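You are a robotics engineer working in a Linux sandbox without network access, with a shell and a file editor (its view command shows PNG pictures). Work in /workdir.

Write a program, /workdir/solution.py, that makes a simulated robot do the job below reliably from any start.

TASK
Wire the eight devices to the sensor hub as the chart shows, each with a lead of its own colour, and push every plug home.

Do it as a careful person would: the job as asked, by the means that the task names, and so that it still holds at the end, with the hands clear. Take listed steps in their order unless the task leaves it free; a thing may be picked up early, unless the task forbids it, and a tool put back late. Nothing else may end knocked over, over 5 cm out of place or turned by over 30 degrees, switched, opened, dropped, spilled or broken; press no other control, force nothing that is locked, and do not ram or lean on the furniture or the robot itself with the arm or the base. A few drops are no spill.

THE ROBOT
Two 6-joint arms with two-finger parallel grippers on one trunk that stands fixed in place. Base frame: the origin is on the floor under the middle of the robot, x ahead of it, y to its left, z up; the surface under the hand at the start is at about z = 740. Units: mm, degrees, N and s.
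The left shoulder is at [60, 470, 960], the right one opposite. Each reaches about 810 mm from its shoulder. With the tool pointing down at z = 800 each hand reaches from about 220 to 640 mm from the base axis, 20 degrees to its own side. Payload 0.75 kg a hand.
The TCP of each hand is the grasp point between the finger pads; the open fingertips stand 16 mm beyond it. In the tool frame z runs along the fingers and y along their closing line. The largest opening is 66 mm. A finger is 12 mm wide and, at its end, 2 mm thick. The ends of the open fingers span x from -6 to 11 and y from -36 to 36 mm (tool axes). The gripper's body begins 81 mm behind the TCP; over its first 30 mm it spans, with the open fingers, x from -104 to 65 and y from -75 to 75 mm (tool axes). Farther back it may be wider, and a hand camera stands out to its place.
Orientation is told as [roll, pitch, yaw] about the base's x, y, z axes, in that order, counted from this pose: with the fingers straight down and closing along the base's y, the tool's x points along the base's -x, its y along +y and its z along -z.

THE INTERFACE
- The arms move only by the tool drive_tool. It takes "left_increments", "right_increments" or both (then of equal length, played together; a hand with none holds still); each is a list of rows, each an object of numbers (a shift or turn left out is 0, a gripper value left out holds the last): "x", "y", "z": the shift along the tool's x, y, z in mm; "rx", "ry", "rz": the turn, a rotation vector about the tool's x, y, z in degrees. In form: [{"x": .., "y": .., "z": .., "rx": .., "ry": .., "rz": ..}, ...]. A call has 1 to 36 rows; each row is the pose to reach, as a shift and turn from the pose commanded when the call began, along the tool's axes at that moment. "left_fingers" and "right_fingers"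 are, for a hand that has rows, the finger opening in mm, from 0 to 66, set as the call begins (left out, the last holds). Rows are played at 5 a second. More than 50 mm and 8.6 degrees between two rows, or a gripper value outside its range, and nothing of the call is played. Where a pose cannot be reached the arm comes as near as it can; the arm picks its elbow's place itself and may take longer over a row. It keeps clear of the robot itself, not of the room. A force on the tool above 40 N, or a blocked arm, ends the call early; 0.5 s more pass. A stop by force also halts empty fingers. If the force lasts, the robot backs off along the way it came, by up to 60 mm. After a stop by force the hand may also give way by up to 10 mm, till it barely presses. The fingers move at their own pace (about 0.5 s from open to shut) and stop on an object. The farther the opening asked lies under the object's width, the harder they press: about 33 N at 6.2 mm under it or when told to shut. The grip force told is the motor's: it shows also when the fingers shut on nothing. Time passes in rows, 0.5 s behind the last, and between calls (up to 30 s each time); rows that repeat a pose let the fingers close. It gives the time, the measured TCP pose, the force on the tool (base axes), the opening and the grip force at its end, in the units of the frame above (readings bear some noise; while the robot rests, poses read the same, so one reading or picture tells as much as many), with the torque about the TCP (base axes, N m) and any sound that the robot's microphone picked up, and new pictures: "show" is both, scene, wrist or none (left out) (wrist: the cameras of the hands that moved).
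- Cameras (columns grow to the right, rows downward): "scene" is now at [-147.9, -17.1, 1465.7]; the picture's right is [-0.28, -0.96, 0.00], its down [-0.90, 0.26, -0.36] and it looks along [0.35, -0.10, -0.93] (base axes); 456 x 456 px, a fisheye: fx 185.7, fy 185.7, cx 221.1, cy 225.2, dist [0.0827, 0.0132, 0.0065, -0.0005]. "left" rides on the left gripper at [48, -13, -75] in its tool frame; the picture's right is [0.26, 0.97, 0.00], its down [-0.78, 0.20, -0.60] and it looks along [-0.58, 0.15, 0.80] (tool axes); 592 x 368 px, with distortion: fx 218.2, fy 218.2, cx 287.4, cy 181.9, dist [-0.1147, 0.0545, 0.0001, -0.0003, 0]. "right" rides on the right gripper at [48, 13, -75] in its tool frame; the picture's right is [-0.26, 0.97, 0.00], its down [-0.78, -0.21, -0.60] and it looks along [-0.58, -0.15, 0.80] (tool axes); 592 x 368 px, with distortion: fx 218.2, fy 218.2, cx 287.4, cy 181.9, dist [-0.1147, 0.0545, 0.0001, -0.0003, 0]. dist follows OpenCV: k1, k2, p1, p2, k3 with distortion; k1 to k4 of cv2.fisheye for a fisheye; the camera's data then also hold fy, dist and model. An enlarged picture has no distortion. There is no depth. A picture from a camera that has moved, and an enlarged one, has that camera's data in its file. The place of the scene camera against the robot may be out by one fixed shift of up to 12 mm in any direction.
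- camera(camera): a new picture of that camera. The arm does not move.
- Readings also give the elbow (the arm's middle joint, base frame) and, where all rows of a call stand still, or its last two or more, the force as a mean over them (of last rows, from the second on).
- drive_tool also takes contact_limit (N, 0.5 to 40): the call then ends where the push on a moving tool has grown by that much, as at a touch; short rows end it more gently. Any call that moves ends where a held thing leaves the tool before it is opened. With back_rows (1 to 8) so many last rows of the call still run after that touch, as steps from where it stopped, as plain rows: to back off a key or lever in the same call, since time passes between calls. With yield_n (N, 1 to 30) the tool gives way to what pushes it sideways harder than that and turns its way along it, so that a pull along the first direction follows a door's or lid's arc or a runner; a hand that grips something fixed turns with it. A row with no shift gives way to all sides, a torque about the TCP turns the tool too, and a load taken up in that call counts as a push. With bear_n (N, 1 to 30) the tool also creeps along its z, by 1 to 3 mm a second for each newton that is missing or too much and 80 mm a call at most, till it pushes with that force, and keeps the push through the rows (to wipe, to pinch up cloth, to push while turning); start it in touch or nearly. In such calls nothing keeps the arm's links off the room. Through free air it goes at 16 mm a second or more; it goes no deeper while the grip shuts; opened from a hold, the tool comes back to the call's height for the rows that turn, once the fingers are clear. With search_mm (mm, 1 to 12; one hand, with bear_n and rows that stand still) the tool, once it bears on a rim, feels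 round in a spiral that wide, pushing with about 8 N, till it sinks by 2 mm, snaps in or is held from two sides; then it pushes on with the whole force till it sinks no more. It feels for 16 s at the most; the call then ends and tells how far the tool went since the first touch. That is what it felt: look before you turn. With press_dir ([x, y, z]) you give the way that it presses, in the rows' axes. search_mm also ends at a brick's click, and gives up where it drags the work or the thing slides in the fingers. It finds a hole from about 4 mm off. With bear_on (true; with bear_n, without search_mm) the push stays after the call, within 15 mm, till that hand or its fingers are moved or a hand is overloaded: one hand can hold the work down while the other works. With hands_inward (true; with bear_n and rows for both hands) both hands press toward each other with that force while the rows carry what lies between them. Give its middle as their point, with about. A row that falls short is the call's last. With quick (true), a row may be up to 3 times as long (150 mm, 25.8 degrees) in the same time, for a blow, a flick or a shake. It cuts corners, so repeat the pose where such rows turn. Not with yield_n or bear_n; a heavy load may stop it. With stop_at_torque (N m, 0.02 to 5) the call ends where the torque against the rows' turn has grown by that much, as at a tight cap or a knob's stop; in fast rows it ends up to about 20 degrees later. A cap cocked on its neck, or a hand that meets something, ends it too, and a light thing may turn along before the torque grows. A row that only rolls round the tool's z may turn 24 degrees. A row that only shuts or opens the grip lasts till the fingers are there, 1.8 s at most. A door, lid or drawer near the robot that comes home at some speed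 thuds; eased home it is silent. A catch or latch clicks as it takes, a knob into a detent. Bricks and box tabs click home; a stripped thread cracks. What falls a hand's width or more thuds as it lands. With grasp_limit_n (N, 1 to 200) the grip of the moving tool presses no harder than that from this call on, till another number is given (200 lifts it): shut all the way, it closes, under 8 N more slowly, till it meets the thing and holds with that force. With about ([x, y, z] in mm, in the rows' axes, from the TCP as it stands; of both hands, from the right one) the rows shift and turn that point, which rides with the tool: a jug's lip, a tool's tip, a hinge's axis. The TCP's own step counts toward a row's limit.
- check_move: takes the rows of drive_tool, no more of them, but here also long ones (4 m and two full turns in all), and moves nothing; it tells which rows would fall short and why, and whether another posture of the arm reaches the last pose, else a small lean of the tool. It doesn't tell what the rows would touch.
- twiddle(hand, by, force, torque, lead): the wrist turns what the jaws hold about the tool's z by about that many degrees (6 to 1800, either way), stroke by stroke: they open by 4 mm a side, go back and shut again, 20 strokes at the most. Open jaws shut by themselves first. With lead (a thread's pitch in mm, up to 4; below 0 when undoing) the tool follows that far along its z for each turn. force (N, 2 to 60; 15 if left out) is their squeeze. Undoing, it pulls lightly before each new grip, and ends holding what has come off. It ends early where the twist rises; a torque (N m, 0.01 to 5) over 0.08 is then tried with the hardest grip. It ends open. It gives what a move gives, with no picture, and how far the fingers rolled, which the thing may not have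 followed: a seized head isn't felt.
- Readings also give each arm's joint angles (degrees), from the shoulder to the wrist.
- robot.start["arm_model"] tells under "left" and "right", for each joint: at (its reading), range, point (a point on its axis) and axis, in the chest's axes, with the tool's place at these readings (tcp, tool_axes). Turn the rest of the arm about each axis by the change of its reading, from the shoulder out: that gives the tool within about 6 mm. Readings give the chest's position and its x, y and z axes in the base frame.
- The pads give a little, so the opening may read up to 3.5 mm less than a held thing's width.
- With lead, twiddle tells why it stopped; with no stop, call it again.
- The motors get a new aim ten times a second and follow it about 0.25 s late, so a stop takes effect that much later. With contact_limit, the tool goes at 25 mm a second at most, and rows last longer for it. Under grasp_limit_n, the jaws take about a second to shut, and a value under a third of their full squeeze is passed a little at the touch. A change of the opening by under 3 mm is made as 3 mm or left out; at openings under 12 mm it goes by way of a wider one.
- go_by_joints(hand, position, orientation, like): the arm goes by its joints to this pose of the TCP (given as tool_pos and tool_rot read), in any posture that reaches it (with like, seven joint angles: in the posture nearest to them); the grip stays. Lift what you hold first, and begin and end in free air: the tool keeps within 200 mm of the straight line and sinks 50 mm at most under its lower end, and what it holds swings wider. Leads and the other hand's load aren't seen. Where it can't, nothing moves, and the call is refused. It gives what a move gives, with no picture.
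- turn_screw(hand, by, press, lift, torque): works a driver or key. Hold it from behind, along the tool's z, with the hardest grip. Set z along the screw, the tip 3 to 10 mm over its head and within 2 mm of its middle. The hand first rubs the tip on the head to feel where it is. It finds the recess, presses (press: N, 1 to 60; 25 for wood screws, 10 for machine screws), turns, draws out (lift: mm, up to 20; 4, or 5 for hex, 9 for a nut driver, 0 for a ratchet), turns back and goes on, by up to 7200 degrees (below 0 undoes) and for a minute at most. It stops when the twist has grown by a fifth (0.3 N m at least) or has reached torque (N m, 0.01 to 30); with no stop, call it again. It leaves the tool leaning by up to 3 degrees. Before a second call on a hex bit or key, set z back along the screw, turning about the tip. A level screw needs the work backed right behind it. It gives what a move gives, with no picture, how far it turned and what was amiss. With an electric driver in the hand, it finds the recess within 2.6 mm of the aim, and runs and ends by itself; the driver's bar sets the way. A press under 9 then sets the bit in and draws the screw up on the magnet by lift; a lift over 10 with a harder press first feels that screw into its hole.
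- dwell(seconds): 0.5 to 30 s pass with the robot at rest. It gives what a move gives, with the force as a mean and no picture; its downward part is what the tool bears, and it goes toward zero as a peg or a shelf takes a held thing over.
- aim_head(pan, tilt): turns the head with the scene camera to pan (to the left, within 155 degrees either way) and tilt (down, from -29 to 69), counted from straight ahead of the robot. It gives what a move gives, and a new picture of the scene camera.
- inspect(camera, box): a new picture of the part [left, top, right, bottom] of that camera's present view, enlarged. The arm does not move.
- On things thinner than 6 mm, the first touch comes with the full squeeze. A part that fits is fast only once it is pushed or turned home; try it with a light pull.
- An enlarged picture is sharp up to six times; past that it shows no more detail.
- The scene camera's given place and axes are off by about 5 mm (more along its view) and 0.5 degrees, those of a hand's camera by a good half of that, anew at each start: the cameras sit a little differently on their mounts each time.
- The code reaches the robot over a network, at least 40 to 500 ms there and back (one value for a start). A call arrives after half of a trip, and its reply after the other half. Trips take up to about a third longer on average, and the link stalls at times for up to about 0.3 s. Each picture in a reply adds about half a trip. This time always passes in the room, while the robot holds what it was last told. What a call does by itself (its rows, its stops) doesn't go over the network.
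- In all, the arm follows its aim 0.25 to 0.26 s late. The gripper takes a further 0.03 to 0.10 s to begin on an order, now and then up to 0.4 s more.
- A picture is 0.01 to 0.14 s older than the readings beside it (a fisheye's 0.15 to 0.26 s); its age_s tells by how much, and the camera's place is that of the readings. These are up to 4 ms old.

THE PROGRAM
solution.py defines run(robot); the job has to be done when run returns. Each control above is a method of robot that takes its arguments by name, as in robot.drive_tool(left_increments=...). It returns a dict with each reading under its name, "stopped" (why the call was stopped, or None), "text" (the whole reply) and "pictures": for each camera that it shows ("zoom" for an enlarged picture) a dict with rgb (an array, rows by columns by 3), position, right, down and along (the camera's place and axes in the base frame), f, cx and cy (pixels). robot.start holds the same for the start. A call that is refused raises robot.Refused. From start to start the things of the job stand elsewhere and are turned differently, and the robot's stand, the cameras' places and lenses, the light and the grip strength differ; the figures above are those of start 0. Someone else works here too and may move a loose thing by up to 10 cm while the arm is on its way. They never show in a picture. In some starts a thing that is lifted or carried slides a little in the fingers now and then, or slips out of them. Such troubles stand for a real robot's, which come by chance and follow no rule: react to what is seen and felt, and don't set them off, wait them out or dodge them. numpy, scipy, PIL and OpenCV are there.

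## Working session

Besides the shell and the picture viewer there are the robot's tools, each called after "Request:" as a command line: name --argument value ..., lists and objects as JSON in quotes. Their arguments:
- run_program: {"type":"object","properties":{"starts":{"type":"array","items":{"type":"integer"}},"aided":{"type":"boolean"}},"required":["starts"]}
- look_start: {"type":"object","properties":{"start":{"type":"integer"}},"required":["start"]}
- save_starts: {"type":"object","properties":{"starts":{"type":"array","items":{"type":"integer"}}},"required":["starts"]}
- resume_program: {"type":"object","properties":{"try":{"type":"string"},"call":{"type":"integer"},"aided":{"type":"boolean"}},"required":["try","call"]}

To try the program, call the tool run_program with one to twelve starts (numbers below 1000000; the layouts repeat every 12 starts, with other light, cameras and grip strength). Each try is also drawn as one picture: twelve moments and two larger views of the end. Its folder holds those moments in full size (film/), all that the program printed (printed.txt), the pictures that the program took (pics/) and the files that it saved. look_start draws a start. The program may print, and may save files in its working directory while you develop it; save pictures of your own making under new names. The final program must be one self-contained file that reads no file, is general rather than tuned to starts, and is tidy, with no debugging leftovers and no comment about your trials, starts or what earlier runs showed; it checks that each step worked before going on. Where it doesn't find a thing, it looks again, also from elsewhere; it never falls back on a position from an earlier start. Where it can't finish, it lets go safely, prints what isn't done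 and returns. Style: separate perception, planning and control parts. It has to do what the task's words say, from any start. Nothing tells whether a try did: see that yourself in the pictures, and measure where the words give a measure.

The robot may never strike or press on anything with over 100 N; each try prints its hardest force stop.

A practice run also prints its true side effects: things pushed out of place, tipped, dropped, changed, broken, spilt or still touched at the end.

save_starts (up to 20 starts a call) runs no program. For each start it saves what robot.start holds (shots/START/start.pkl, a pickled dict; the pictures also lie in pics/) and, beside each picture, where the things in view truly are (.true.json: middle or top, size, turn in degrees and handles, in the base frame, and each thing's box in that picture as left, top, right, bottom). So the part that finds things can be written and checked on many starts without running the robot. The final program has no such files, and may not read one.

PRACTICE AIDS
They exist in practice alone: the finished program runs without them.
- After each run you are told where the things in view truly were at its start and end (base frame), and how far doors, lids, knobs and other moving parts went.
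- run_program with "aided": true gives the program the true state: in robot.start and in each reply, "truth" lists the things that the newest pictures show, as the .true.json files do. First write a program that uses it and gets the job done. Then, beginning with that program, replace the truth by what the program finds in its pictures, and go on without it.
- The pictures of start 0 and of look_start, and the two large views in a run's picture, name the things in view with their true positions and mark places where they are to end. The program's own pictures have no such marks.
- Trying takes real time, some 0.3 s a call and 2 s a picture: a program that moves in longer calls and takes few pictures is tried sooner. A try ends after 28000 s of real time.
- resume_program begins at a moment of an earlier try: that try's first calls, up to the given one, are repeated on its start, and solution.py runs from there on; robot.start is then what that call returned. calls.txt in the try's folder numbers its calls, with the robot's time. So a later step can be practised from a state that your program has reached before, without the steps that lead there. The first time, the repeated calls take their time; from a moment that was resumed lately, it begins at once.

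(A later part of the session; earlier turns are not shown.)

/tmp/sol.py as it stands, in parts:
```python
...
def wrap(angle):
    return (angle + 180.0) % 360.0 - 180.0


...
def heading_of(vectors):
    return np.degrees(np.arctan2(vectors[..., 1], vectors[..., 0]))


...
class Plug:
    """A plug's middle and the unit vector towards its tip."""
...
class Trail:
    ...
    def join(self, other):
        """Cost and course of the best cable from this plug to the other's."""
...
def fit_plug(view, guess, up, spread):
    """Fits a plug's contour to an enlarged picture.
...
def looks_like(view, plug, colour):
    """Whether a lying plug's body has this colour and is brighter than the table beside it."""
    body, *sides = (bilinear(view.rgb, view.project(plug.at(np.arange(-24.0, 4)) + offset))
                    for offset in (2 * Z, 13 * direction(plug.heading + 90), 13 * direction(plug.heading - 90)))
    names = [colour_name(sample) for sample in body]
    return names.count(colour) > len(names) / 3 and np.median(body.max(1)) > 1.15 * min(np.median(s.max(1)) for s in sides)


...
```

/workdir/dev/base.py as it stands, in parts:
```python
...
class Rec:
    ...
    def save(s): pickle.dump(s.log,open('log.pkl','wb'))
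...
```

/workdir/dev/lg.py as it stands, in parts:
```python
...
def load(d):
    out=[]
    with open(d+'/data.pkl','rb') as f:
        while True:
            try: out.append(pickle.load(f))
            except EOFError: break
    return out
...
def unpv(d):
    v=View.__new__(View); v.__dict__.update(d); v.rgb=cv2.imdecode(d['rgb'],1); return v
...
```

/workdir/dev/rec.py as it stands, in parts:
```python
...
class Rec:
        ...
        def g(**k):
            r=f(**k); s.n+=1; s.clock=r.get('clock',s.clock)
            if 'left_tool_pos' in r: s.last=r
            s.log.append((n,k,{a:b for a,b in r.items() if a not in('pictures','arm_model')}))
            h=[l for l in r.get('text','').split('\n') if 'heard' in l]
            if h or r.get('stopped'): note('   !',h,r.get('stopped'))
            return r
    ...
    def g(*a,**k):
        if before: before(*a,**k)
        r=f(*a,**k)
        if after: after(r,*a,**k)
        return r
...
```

View /tmp/m.png

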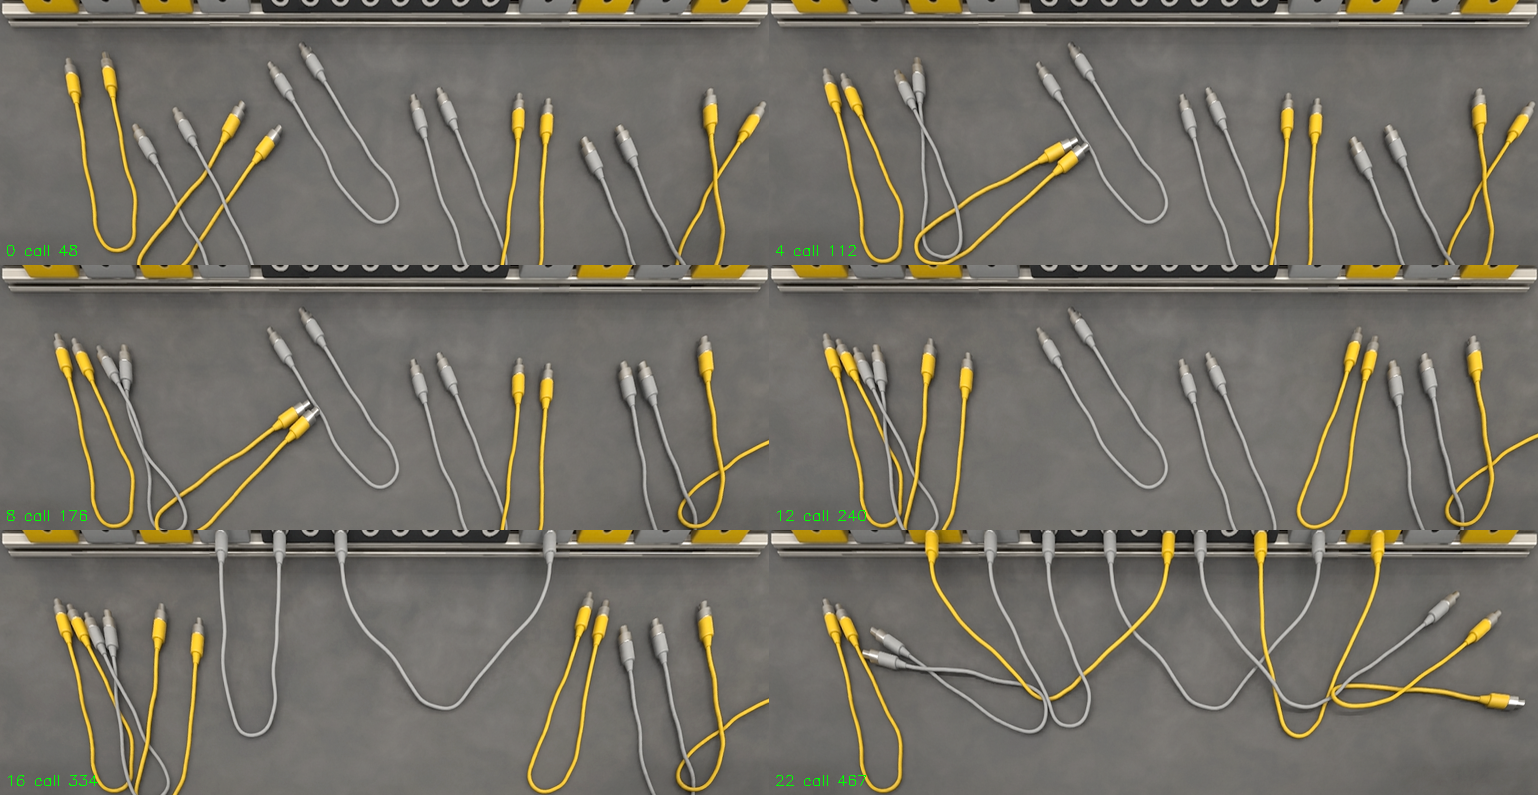

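```bash
cd /workdir && python - <<'E'
import re,glob
rows=[]
for f in sorted(glob.glob('runs/01[89]_*/out.txt')):
    cur=None
    for l in open(f):
        if 'STEP' in l:
            m=re.search(r'spot (-?\d+) lean (\d+).*hazard (\S+)',l); cur=[f[5:16],l.split()[0],int(m[1]),int(m[2]),float(m[3]),[]]; rows.append(cur)
        elif cur and ('width' in l): cur[5].append(l.split()[-1])
        elif cur and 'TROUBLE' in l: cur[5].append(' '.join(l.split()[3:8]))
        elif cur and 'pop' in l: cur[5].append('POP')
for r in sorted(rows,key=lambda r:r[2]):
    if r[2]<-25: print(r)
E
```

```text
['019_start34', '748', -171, 10, 0.0, ['the fingers missed a plug']]
['019_start34', '763', -171, 10, 0.0, ['the fingers missed a plug']]
['019_start34', '784', -170, 10, 0.0, ['3.5']]
['019_start38', '516', -167, 10, 0.0, ['POP', '2.2']]
['019_start38', '560', -164, 26, 0.0, ['POP', '2.6']]
['019_start38', '747', -161, 10, 0.0, ['2.9']]
['019_start41', '208', -139, 26, 1.0, ['3.1']]
['019_start37', '662', -111, 10, 0.0, ['2.7']]
['019_start37', '531', -110, 18, 0.0, ['3.1']]
['019_start39', '848', -109, 34, 0.0, ['POP', 'the left arm was stopped']]
['019_start41', '625', -109, 10, 0.0, ['the fingers missed a plug']]
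['018_start26', '687', -91, 10, 0.0, ['2.8', 'POP', 'POP']]
['018_start26', '703', -91, 10, 0.0, ['2.1']]
['019_start34', '445', -91, 10, 0.0, ['3.1']]
['019_start35', '154', -90, 18, 4.1, ['the fingers missed a plug']]
['019_start37', '647', -90, 10, 0.0, ['the fingers missed a plug']]
['019_start39', '767', -87, 10, 0.0, ['2.7']]
['019_start39', '830', -84, 10, 0.0, ['2.7']]
['018_start33', '180', -72, 10, 0.0, ['3.4']]
['019_start39', '869', -72, 34, 0.0, ['2.7', 'POP', 'the left arm was stopped']]
['018_start29', '732', -71, 18, 0.0, ['1.1']]
['018_start30', '510', -71, 10, 0.0, ['1.3']]
['019_start34', '226', -71, 10, 0.0, ['3.1']]
['019_start34', '245', -71, 10, 0.0, ['2.7']]
['019_start34', '646', -71, 18, 0.0, ['5.5', 'POP']]
['019_start37', '628', -71, 10, 0.0, ['2.7']]
['019_start39', '891', -71, 10, 1.0, ['3.4']]
['019_start40', '594', -71, 10, 0.0, ['3.0']]
['018_start27', '628', -56, 18, 2.6, ['3.3']]
['018_start28', '241', -56, 10, 0.0, ['2.7']]
['018_start28', '712', -56, 10, 0.0, ['the fingers landed on something']]
['019_start34', '264', -56, 10, 0.0, ['2.3']]
['019_start34', '845', -56, 10, 0.0, ['2.7']]
['019_start35', '330', -56, 10, 0.0, ['2.8']]
['019_start35', '401', -56, 10, 0.0, ['2.8']]
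['019_start35', '419', -56, 10, 0.0, ['2.8']]
['019_start35', '756', -56, 10, 0.0, ['2.4']]
['019_start36', '171', -56, 10, 0.0, ['2.8']]
['019_start36', '216', -56, 10, 0.0, ['2.8']]
['019_start36', '268', -56, 10, 0.0, ['2.6']]
['019_start36', '399', -56, 10, 0.0, ['2.8']]
['019_start36', '481', -56, 18, 0.0, ['2.8']]
['019_start37', '102', -56, 10, 0.0, ['2.7']]
['019_start37', '140', -56, 10, 0.0, ['2.4']]
['019_start37', '707', -56, 10, 0.0, ['2.7']]
['019_start37', '814', -56, 10, 0.0, ['2.7']]
['019_start38', '811', -56, 10, 0.0, ['2.9']]
['019_start41', '226', -56, 10, 0.0, ['2.8']]
['018_start27', '336', -55, 10, 0.0, ['2.7']]
['018_start29', '519', -55, 10, 8.0, ['2.3', 'the right arm was stopped', 'POP']]
['018_start29', '719', -55, 18, 0.0, ['the fingers missed a plug']]
['018_start33', '711', -55, 10, 0.0, ['3.1']]
['019_start35', '315', -55, 10, 0.0, ['the fingers missed a plug']]
['019_start36', '363', -55, 10, 0.0, ['2.8']]
['019_start36', '381', -55, 10, 0.0, ['2.8']]
['019_start38', '764', -55, 10, 0.0, ['2.9']]
['019_start41', '588', -55, 10, 0.0, ['2.8']]
['018_start26', '334', -44, 10, 0.0, ['2.8']]
['018_start26', '604', -44, 10, 0.0, ['3.0']]
['018_start26', '759', -44, 10, 0.3, ['2.8']]
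['018_start27', '616', -44, 26, 5.5, ['the fingers landed on something']]
['018_start28', '165', -44, 18, 0.0, ['the fingers landed on something']]
['018_start28', '453', -44, 10, 0.1, ['2.5']]
['018_start28', '700', -44, 10, 0.0, ['the fingers landed on something']]
['018_start30', '272', -44, 10, 0.0, ['2.8']]
['018_start31', '144', -44, 10, 0.2, ['2.4']]
['018_start32', '426', -44, 10, 0.0, ['2.8']]
['018_start32', '667', -44, 0, 0.0, ['2.8']]
['018_start33', '116', -44, 10, 0.0, ['2.9']]
['018_start33', '483', -44, 34, 8.0, ['the fingers landed on something']]
['019_start34', '283', -44, 18, 0.0, ['2.3']]
['019_start34', '364', -44, 18, 0.0, ['2.3']]
['019_start34', '409', -44, 18, 0.0, ['2.7']]
['019_start34', '827', -44, 10, 0.0, ['2.3']]
['019_start35', '250', -44, 10, 0.0, ['2.0']]
['019_start35', '438', -44, 10, 0.0, ['2.4']]
['019_start35', '500', -44, 18, 0.0, ['2.6']]
['019_start36', '95', -44, 10, 0.0, ['2.6']]
['019_start36', '152', -44, 10, 0.0, ['2.6']]
['019_start36', '302', -44, 10, 0.0, ['2.8']]
['019_start36', '345', -44, 18, 0.0, ['2.8']]
['019_start37', '121', -44, 10, 0.0, ['2.4']]
['019_start37', '158', -44, 10, 0.0, ['2.7']]
['019_start37', '259', -44, 18, 0.1, ['2.7']]
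['019_start37', '352', -44, 10, 0.0, ['2.7']]
['019_start37', '771', -44, 18, 0.0, ['2.7']]
['019_start39', '314', -44, 18, 0.0, ['2.7']]
['019_start40', '74', -44, 10, 0.0, ['2.3']]
['019_start40', '109', -44, 10, 0.0, ['2.8']]
['019_start40', '163', -44, 10, 0.0, ['2.5']]
['019_start40', '235', -44, 18, 0.0, ['2.8']]
['019_start40', '297', -44, 18, 0.0, ['2.8']]
['019_start40', '333', -44, 18, 0.0, ['2.5']]
['019_start40', '612', -44, 10, 0.0, ['2.3']]
['018_start26', '192', -43, 10, 0.0, ['3.0']]
['018_start27', '176', -43, 10, 0.2, ['2.4']]
['018_start27', '368', -43, 10, 0.0, ['2.7']]
['018_start28', '282', -43, 10, 0.0, ['2.5']]
['018_start29', '563', -43, 10, 8.0, ['4.1', 'the right arm was stopped', 'POP']]
['018_start29', '606', -43, 10, 0.0, ['2.2']]
['018_start30', '160', -43, 10, 0.0, ['2.6']]
['018_start31', '380', -43, 10, 0.2, ['2.7']]
['019_start36', '801', -43, 18, 0.0, ['POP', 'the left arm was stopped']]
['019_start37', '177', -43, 10, 0.0, ['2.4']]
['019_start37', '725', -43, 10, 0.0, ['2.4']]
['019_start38', '121', -43, 10, 0.0, ['2.6']]
['019_start38', '139', -43, 18, 0.0, ['2.9']]
['019_start38', '636', -43, 10, 0.0, ['2.6']]
['019_start39', '332', -43, 18, 0.0, ['2.7']]
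['019_start39', '628', -43, 10, 0.0, ['2.7']]
['019_start40', '315', -43, 18, 0.0, ['2.8']]
['019_start41', '173', -43, 18, 0.0, ['2.8']]
['019_start41', '762', -43, 10, 0.0, ['2.8']]
['019_start41', '780', -43, 10, 0.0, ['2.8']]
```

```bash
cd /workdir && cat dev/lg.py dev/d1.py; sed -n 1,200p dev/mock.py | head -80
```

```text
import pickle,sys,numpy as np
exec(open('/tmp/sol.py').read())
np.set_printoptions(suppress=True,linewidth=200,precision=2)
def load(d):
    out=[]
    with open(d+'/data.pkl','rb') as f:
        while True:
            try: out.append(pickle.load(f))
            except EOFError: break
    return out
def reading(r,side): return pose(r[side+'_tool_pos'],Rotation.from_euler('xyz',r[side+'_tool_rot'],degrees=True).as_matrix()@FINGERS_DOWN)
def unpv(d):
    v=View.__new__(View); v.__dict__.update(d); v.rgb=cv2.imdecode(d['rgb'],1); return v
def aims(L):
    st=L['start']; aim={s:reading(st,s) for s in('left','right')}
    for n,(name,k,r) in enumerate(L['log'],1):
        if name=='go_by_joints': aim[k['hand']]=pose(k['position'],FINGERS_DOWN)
        if name=='drive_tool':
            s='left' if 'left_increments' in k else 'right'
            row=k[s+'_increments'][-1]; aim[s]=aim[s]@small_pose(np.array([row.get(c,0) for c in('x','y','z','rx','ry','rz')]))
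            yield n,s,aim[s],r,k
            if r['stopped']: aim[s]=reading(r,s)
exec(open('dev/lg.py').read())
# d1.py dir n[:k],...: close views with result (red) and guess (green), larger
E=load(sys.argv[1]); ims=[]
for a in sys.argv[2].split(','):
    n,*k=map(int,a.split(':')); k=k[0] if k else -1
    e=[e for e in E if e['tag']=='fit' and e['n']==n][k]; v=unpv(e['view']); im=np.clip(255*(v.rgb[...,::-1]/255.)**.7,0,255).astype(np.uint8).copy()
    for p in PlugContour.project(Plug(*e['result'][:2]),v)[0][::2]: cv2.circle(im,(int(p[0]),int(p[1])),1,(0,0,255),-1)
    f=500/max(im.shape); im=cv2.resize(im,None,fx=f,fy=f,interpolation=cv2.INTER_AREA); o=np.zeros((500,500,3),np.uint8); o[:im.shape[0],:im.shape[1]]=im
    cv2.putText(o,'%s s%.2f z%.0f'%(a,e['result'][2],e['result'][0][2]),(3,15),0,.5,(0,255,0)); ims.append(o)
while len(ims)%3: ims.append(ims[0]*0)
cv2.imwrite('/tmp/m.png',np.vstack([np.hstack(ims[i:i+3]) for i in range(0,len(ims),3)]))
import sys,pickle,time,os; sys.path.insert(0,'/tmp')
import sol; from sol import *
np.set_printoptions(suppress=True,linewidth=200,precision=1)
def layouts():
    if not os.path.exists('/tmp/layouts.pkl'):
        out=[]
        for s in range(12):
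            L=pickle.load(open(f'runs/004_start{s}/log.pkl','rb'))
            V=[View(r['pictures']['zoom']) for r in L if 'zoom' in r['pictures']]
            H=fit_head(V[1:3],find_hub(V[0])); V=[v.moved(H) for v in V]; T=TableMap(V)
            h=Head(None); h.frame=H
            out.append((h.base(),[(l.colour,[(p.centre,p.axis) for p in l.plugs],l.cable) for c in T.plugs for l in LeadFinder(T,c).discover(4)]))
        pickle.dump(out,open('/tmp/layouts.pkl','wb'))
    return pickle.load(open('/tmp/layouts.pkl','rb'))
class Mock:
    Refused=KeyError
    def __init__(s):
        s.start=pickle.load(open('shots/0/start.pkl','rb')); s.r={k:v for k,v in s.start.items() if k!='pictures'}; s.a={h:Arm(s,h) for h in('left','right')}; s.rows=0; s.calls=0; s.minb=99; s.maxj=0
    def put(s,h,T):
        a=s.a[h]; q=a.kinematics.solve(T,a.joints); assert q is not None; s.maxj=max(s.maxj,np.abs(q-a.joints).max()); a.joints=q; a.aim=T; s.minb=min(s.minb,q[4])
        s.r[h+'_tool_pos']=T[:3,3]; s.r[h+'_tool_rot']=Rotation.from_matrix(T[:3,:3]@FINGERS_DOWN).as_euler('xyz',degrees=True); s.r[h+'_joint angles']=np.insert(q,2,0)
    def drive_tool(s,**k):
        s.calls+=1
        for h in s.a:
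            A=s.a[h].aim; last=A; assert len(k.get(h+'_increments',[0]))>0
            for w in k.get(h+'_increments',[]):
                T=A@small_pose([w[c] for c in('x','y','z','rx','ry','rz')]); d=difference(T,last); assert np.linalg.norm(d[:3])<50 and np.linalg.norm(d[3:])<8.6; last=T; s.put(h,T); s.rows+=1
            if h+'_fingers' in k: s.r[h+'_gripper_width']=max(k[h+'_fingers'],13.5)
        s.r["left_ft_force"]=s.r["right_ft_force"]=np.zeros(3); return dict(s.r,stopped=None,text="snap")
    def go_by_joints(s,**k): return dict(s.r,stopped=None,text='')
LINKS=[Link(d,PORT_Y[p-1],{'Y':'yellow','G':'grey'}[c]) for d,p,c in zip(DEVICE_Y,(2,4,5,1,3,8,6,7),'YGYGGYGY')]
def make(n):
    base,L=layouts()[n]; R=Mock(); job=Job(R)
    for a in job.arms: a.park(); a.calibration=Calibration(a.kinematics,base,a.calibration.given_mount); a.motors.SAG=a.motors.FRICTION=a.motors.LOADED_FRICTION=np.zeros(6); a.motors.STIFFNESS=np.full(6,1e3)
    job.links=LINKS; job.leads=[Lead(c,[Plug(*p) for p in ps],cable=cb) for c,ps,cb in L]; assign_links(job.leads,LINKS); return R,job,base
if __name__=='__main__':
    sol.fit_plug=lambda v,g,*a:Plug(g.centre,g.axis,.8); sol.find_hole=lambda *a:np.zeros(2)
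    class FV:
        rgb=None
        def project(s,p): return p
    Arm.look=lambda s,*a:FV(); sol.bilinear=lambda *a:None; Job.survey=lambda s:None
    w=Job.wire
    def wire(s,lead,plug,socket,g):
        sol.colour_name=lambda c:lead.colour; R.minb=99; R.maxj=0; w(s,lead,plug,socket,g); print('%d%s%d/%d/%d c%.0f b%.0f j%.0f'%(socket,g.arm.side[0].upper(),g.lean,abs(g.roll),abs(g.socket_roll),g.cost,R.minb,R.maxj),end='; ')
    Job.wire=wire
    for n in range(12):
        R,job,base=make(n); print('\nlayout',n,base[:3,3],turn_vector(base[:3,:3])[2].round(1)); job.work()
        print('\n  left over',[(l.link.device,p.centre,round(p.heading)) for l in job.leads for p in l.loose()],R.rows,R.calls)
```

```bash
cd /workdir && cat > dev/f1.py <<'E'
exec(open('dev/lg.py').read())
import glob,time
out=[]
allsc=[]
for d in sorted(glob.glob(sys.argv[1])):
    for e in load(d):
        if e['tag']=='fit' and tuple(e['spread'])==(2.5,2.5,1.5,5,2):
            allsc.append(e['result'][2])
            if e['result'][2]<0.70: out.append((d[5:],e))
print(len(allsc),np.percentile(allsc,[5,10,20,30,50,80]),len(out))
pickle.dump(out,open('/tmp/lowfits.pkl','wb'))
E
python dev/f1.py 'runs/01[89]_*'
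cat > dev/f2.py <<'E'
exec(open('dev/lg.py').read())
import time
out=pickle.load(open('/tmp/lowfits.pkl','rb')); res=[]
for d,e in out:
    v=unpv(e['view']); g=Plug(*e['guess'][:2]); t=time.time()
    R=[fit_plug(v,g,Z,s) for s in ((2.5,2.5,1.5,5,2),(6,4.5,1.5,11,2),(3,2.5,5,5,8))]
    res.append((d,e,[(r.centre,r.axis,r.score) for r in R]))
    print(d[2:],e['n'],' | '.join('%.2f d%.1f y%.0f z%.0f %s'%(r.score,np.linalg.norm((r.centre-g.centre)[:2]),wrap(r.heading-g.heading),r.centre[2],''.join('gy'[k] for k,c in enumerate(('grey','yellow')) if looks_like(v,r,c)) or '-') for r in R),'%.1f'%(time.time()-t))
pickle.dump(res,open('/tmp/lowres.pkl','wb'))
E
python dev/f2.py
```

```text
310 [0.46 0.52 0.71 0.73 0.76 0.78] 59
9_start34 209 0.41 d4.8 y0 z8 g | 0.70 d11.2 y-1 z8 g | 0.39 d4.9 y-1 z9 g 1.3
9_start34 384 0.39 d6.4 y10 z7 g | 0.41 d11.5 y19 z7 - | 0.40 d6.0 y10 z5 g 1.4
9_start34 411 0.54 d2.2 y0 z8 y | 0.78 d11.4 y3 z8 y | 0.60 d4.2 y4 z9 y 1.5
9_start34 684 0.47 d5.1 y-7 z8 - | 0.44 d7.4 y-9 z8 - | 0.46 d5.8 y-6 z6 - 1.3
9_start34 698 0.48 d3.9 y3 z8 g | 0.46 d9.9 y-6 z7 - | 0.50 d4.2 y-8 z10 - 1.5
9_start34 728 0.50 d1.7 y0 z7 g | 0.50 d2.6 y-3 z8 g | 0.50 d2.1 y-3 z10 g 1.3
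9_start34 750 0.66 d2.7 y6 z9 y | 0.67 d4.0 y6 z8 y | 0.69 d1.9 y6 z9 y 1.6
9_start34 765 0.67 d2.2 y6 z9 y | 0.67 d3.2 y6 z8 y | 0.69 d1.8 y6 z10 y 1.3
9_start34 786 0.65 d3.4 y-3 z8 y | 0.67 d3.6 y-3 z8 y | 0.69 d3.9 y-3 z8 y 1.4
9_start34 847 0.69 d3.5 y2 z8 g | 0.70 d3.5 y2 z8 g | 0.69 d3.5 y2 z8 g 1.3
9_start35 207 0.70 d3.9 y-4 z7 g | 0.71 d4.0 y-4 z7 g | 0.73 d4.5 y-5 z6 g 1.9
9_start35 243 0.49 d2.5 y3 z9 y | 0.76 d11.5 y4 z8 y | 0.53 d1.7 y0 z11 y 1.4
9_start35 252 0.47 d2.5 y6 z8 y | 0.76 d10.4 y4 z8 y | 0.50 d2.8 y6 z9 y 1.6
9_start35 317 0.48 d1.2 y-9 z8 g | 0.63 d9.6 y-15 z9 g | 0.46 d1.7 y-8 z10 g 1.4
9_start35 403 0.67 d2.4 y-3 z8 y | 0.69 d2.7 y-4 z8 y | 0.66 d1.9 y-3 z9 y 1.5
9_start35 659 0.38 d4.8 y-3 z7 y | 0.75 d8.7 y6 z8 y | 0.41 d4.6 y-4 z8 y 1.3
9_start36 97 0.51 d5.2 y-10 z9 y | 0.52 d5.2 y-10 z9 y | 0.52 d4.0 y-10 z12 y 1.4
9_start36 218 0.54 d4.6 y1 z9 y | 0.77 d6.3 y1 z8 y | 0.70 d4.3 y1 z9 y 1.3
9_start36 253 0.46 d4.6 y8 z9 y | 0.77 d14.6 y8 z8 y | 0.42 d5.1 y9 z7 y 1.5
9_start36 304 0.48 d3.7 y-1 z8 y | 0.75 d11.3 y3 z8 y | 0.50 d3.5 y3 z10 y 1.3
9_start36 365 0.62 d0.8 y2 z8 g | 0.49 d12.3 y4 z8 g | 0.63 d0.9 y2 z7 g 1.6
9_start36 383 0.52 d4.6 y10 z8 g | 0.48 d13.0 y12 z8 g | 0.53 d4.6 y10 z8 g 1.4
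9_start36 483 0.66 d5.5 y1 z9 g | 0.81 d6.5 y0 z8 g | 0.78 d6.0 y0 z8 g 1.5
9_start36 803 0.48 d3.6 y0 z8 gy | 0.47 d8.1 y10 z6 g | 0.48 d0.9 y7 z9 gy 1.3
9_start36 841 0.52 d0.6 y0 z7 g | 0.46 d9.8 y1 z8 g | 0.47 d1.9 y3 z9 g 1.5
9_start36 850 0.47 d1.5 y-3 z7 g | 0.44 d11.2 y1 z7 g | 0.48 d1.4 y3 z10 g 1.3
9_start37 298 0.70 d4.4 y-5 z8 y | 0.70 d4.5 y-5 z8 y | 0.70 d4.2 y-4 z9 y 1.5
9_start37 515 0.59 d0.1 y-1 z8 gy | 0.58 d0.1 y-1 z8 gy | 0.59 d0.5 y-2 z9 gy 1.4
9_start37 533 0.46 d3.3 y-3 z9 y | 0.47 d4.9 y-3 z8 y | 0.46 d2.4 y-4 z10 y 1.6
9_start37 630 0.44 d4.2 y3 z7 gy | 0.69 d8.9 y4 z7 g | 0.50 d4.3 y1 z6 gy 1.4
9_start37 649 0.45 d3.7 y-2 z8 g | 0.48 d8.0 y-19 z8 g | 0.44 d3.8 y-3 z8 g 1.7
9_start37 816 0.70 d2.4 y-4 z8 y | 0.71 d2.5 y-4 z8 y | 0.71 d2.7 y-4 z9 y 1.9
9_start38 346 0.41 d5.7 y-7 z6 - | 0.47 d12.6 y9 z7 g | 0.39 d6.6 y-8 z7 - 1.7
9_start38 435 0.52 d3.6 y-0 z9 g | 0.75 d7.7 y0 z7 g | 0.58 d3.6 y-0 z9 g 1.4
9_start38 518 0.62 d3.3 y6 z7 - | 0.59 d9.3 y15 z7 g | 0.66 d1.7 y-2 z5 - 1.6
9_start38 562 0.53 d1.5 y-7 z7 - | 0.65 d3.5 y-18 z7 - | 0.54 d5.8 y-7 z7 - 1.6
9_start38 621 0.63 d6.0 y5 z10 y | 0.65 d6.9 y4 z9 y | 0.71 d5.2 y4 z12 y 1.6
9_start38 736 0.50 d3.0 y-8 z7 g | 0.55 d3.6 y-8 z8 g | 0.71 d7.3 y-7 z9 g 1.5
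9_start38 749 0.54 d3.6 y-9 z7 - | 0.55 d4.2 y-9 z7 - | 0.54 d3.4 y-9 z6 - 1.7
9_start38 813 0.52 d4.5 y-3 z8 y | 0.78 d8.2 y-2 z7 y | 0.56 d2.4 y-2 z7 y 1.5
9_start39 138 0.69 d5.2 y1 z7 g | 0.71 d5.2 y1 z7 g | 0.70 d5.1 y1 z6 g 1.9
9_start39 334 0.47 d2.8 y-3 z8 y | 0.82 d10.0 y-1 z8 y | 0.56 d2.1 y1 z9 y 1.5
9_start39 475 0.18 d3.4 y9 z8 - | 0.23 d7.0 y9 z8 - | 0.19 d1.9 y8 z12 - 1.6
9_start39 630 0.68 d1.0 y-0 z8 y | 0.67 d1.2 y-0 z7 y | 0.67 d0.9 y-0 z8 y 1.4
9_start39 704 0.58 d4.8 y-5 z8 g | 0.78 d7.9 y-7 z8 g | 0.55 d2.9 y-3 z8 g 1.9
9_start39 713 0.60 d4.6 y-5 z8 g | 0.80 d7.8 y-7 z8 g | 0.58 d2.9 y-3 z7 g 1.6
9_start39 769 0.49 d3.4 y-7 z7 g | 0.49 d3.5 y-7 z8 g | 0.50 d3.4 y-6 z9 g 1.5
9_start39 788 0.70 d3.8 y4 z6 g | 0.70 d3.8 y4 z6 g | 0.70 d3.7 y4 z6 g 1.4
9_start39 807 0.43 d2.8 y1 z6 g | 0.45 d7.1 y3 z8 g | 0.59 d1.3 y1 z12 g 1.5
9_start39 832 0.40 d2.4 y-6 z7 - | 0.38 d11.3 y-1 z8 g | 0.41 d2.9 y-11 z4 - 1.4
9_start39 850 0.27 d2.7 y-4 z9 g | 0.32 d8.5 y-11 z7 - | 0.26 d2.8 y-3 z7 - 1.5
9_start39 871 0.21 d3.1 y-1 z8 - | 0.21 d10.9 y10 z7 - | 0.19 d5.4 y6 z9 - 1.4
9_start39 912 0.30 d5.1 y-8 z6 - | 0.28 d8.2 y-22 z7 g | 0.29 d3.0 y-8 z6 - 1.5
9_start40 111 0.32 d6.6 y8 z7 y | 0.39 d8.5 y12 z9 y | 0.35 d5.5 y8 z4 y 1.4
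9_start40 335 0.62 d5.7 y4 z9 y | 0.75 d7.2 y3 z8 y | 0.62 d5.5 y4 z9 y 1.5
9_start40 659 0.57 d4.4 y-4 z8 g | 0.77 d6.8 y-5 z8 g | 0.58 d3.1 y-3 z9 g 1.5
9_start40 689 0.44 d2.1 y-6 z8 - | 0.42 d5.6 y-6 z8 - | 0.43 d1.4 y-6 z9 - 1.7
9_start41 210 0.46 d2.9 y7 z8 g | 0.53 d8.5 y13 z7 - | 0.40 d5.1 y-9 z7 - 1.4
9_start41 826 0.64 d5.6 y1 z8 y | 0.76 d6.6 y1 z8 y | 0.66 d5.2 y0 z8 y 1.5
```

```bash
cd /workdir && cat > dev/f3.py <<'E'
exec(open('dev/lg.py').read())
import glob,re
res={(d,e['n']):R for d,e,R in pickle.load(open('/tmp/lowres.pkl','rb'))}
rows=[]
for d in sorted(glob.glob('runs/019_*')):
    steps=[(int(l.split()[0]),l) for l in open(d+'/out.txt') if 'STEP' in l]
    for e in load(d):
        if e['tag']=='fit' and tuple(e['spread'])==(2.5,2.5,1.5,5,2):
            r=e['result']
            if (d[5:],e['n']) in res: r=max(res[d[5:],e['n']],key=lambda r:r[2])
            if r[2]<.68: continue
            l=[l for n,l in steps if n<e['n']][-1]; m=re.search(r'STEP \d (\w).*spot (-?\d+) lean (\d+) roll (-?\d+)',l)
            g=e['guess']; rows.append((int(d[-2:]),m[1]=='l',g[0][0],g[0][1],heading_of(g[1]),int(m[2]),int(m[3]),int(m[4]),*(r[0]-g[0]),wrap(heading_of(r[1])-heading_of(g[1]))))
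R=np.array(rows,float); np.save('/tmp/R.npy',R)
for lo,hi in((-200,-50),(-50,-30),(-30,-1),(-1,1),(1,20)):
    for left in(1,0):
        k=(R[:,5]>lo)&(R[:,5]<=hi)&(R[:,1]==left)
        if k.any(): print(lo,hi,left,k.sum(),'mean',R[k,8:].mean(0),'sd',R[k,8:].std(0))
k=(np.abs(R[:,5])<1)&(np.linalg.norm(R[:,8:10],axis=1)>5); print(R[k].round(0))
E
python dev/f3.py
```

```text
-200 -50 1 15 mean [ 0.99 -1.01  0.77 -0.04] sd [2.76 1.48 0.76 3.  ]
-200 -50 0 17 mean [-0.21  2.06  0.36  0.86] sd [3.31 1.53 0.76 2.58]
-50 -30 1 19 mean [ 3.74 -1.55  0.62  0.29] sd [4.13 1.92 0.49 2.43]
-50 -30 0 13 mean [-0.87  2.26  0.04  1.81] sd [1.98 1.14 0.5  1.6 ]
-30 -1 1 13 mean [ 1.38 -1.55  0.19 -0.98] sd [4.16 1.24 0.57 3.68]
-30 -1 0 7 mean [ 1.38  2.69  0.18 -0.03] sd [4.8  0.75 0.55 2.4 ]
-1 1 1 104 mean [-0.12 -0.93  0.01 -1.16] sd [2.62 1.5  0.7  2.46]
-1 1 0 85 mean [-1.05  1.66 -0.18  0.78] sd [1.69 1.52 0.57 2.18]
1 20 1 5 mean [-0.45 -0.3  -0.91 -0.6 ] sd [0.51 0.76 0.06 2.2 ]
1 20 0 3 mean [-5.28  2.03  0.91  3.72] sd [0.65 1.48 2.43 0.98]
[[  34.    1.  -28.  173.  -21.    0.   18.    8.    4.   -3.   -0.   -3.]
 [  35.    1.  -44.  352.  -29.    0.   32.   -8.    9.   -7.    1.    4.]
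 [  35.    0. -200. -163.  119.    0.   10.    0.   -4.    4.   -0.   -2.]
 [  35.    0.  -60. -194.   -9.    0.   26.    0.    0.    9.    1.    6.]
 [  38.    1.  -33.   88.  -11.    0.   25.    0.    8.   -1.   -0.    0.]
 [  38.    1.  -40.  305.   50.    0.   25.   -8.   -6.   -4.    2.   -7.]
 [  39.    0. -102. -246.   43.    0.   10.    0.   -4.    3.   -1.    1.]
 [  39.    1.  -34.  294.   -1.    0.   36.    0.    8.   -2.    1.   -7.]
 [  39.    1.  -34.  294.   -1.    0.   36.    0.    7.   -2.    0.   -7.]
 [  40.    1.  -33.  294.   -2.    0.   36.    0.    6.   -2.    1.   -5.]
 [  41.    0.  -51. -366.    9.    0.   25.   -8.    6.    3.    0.    1.]]
```

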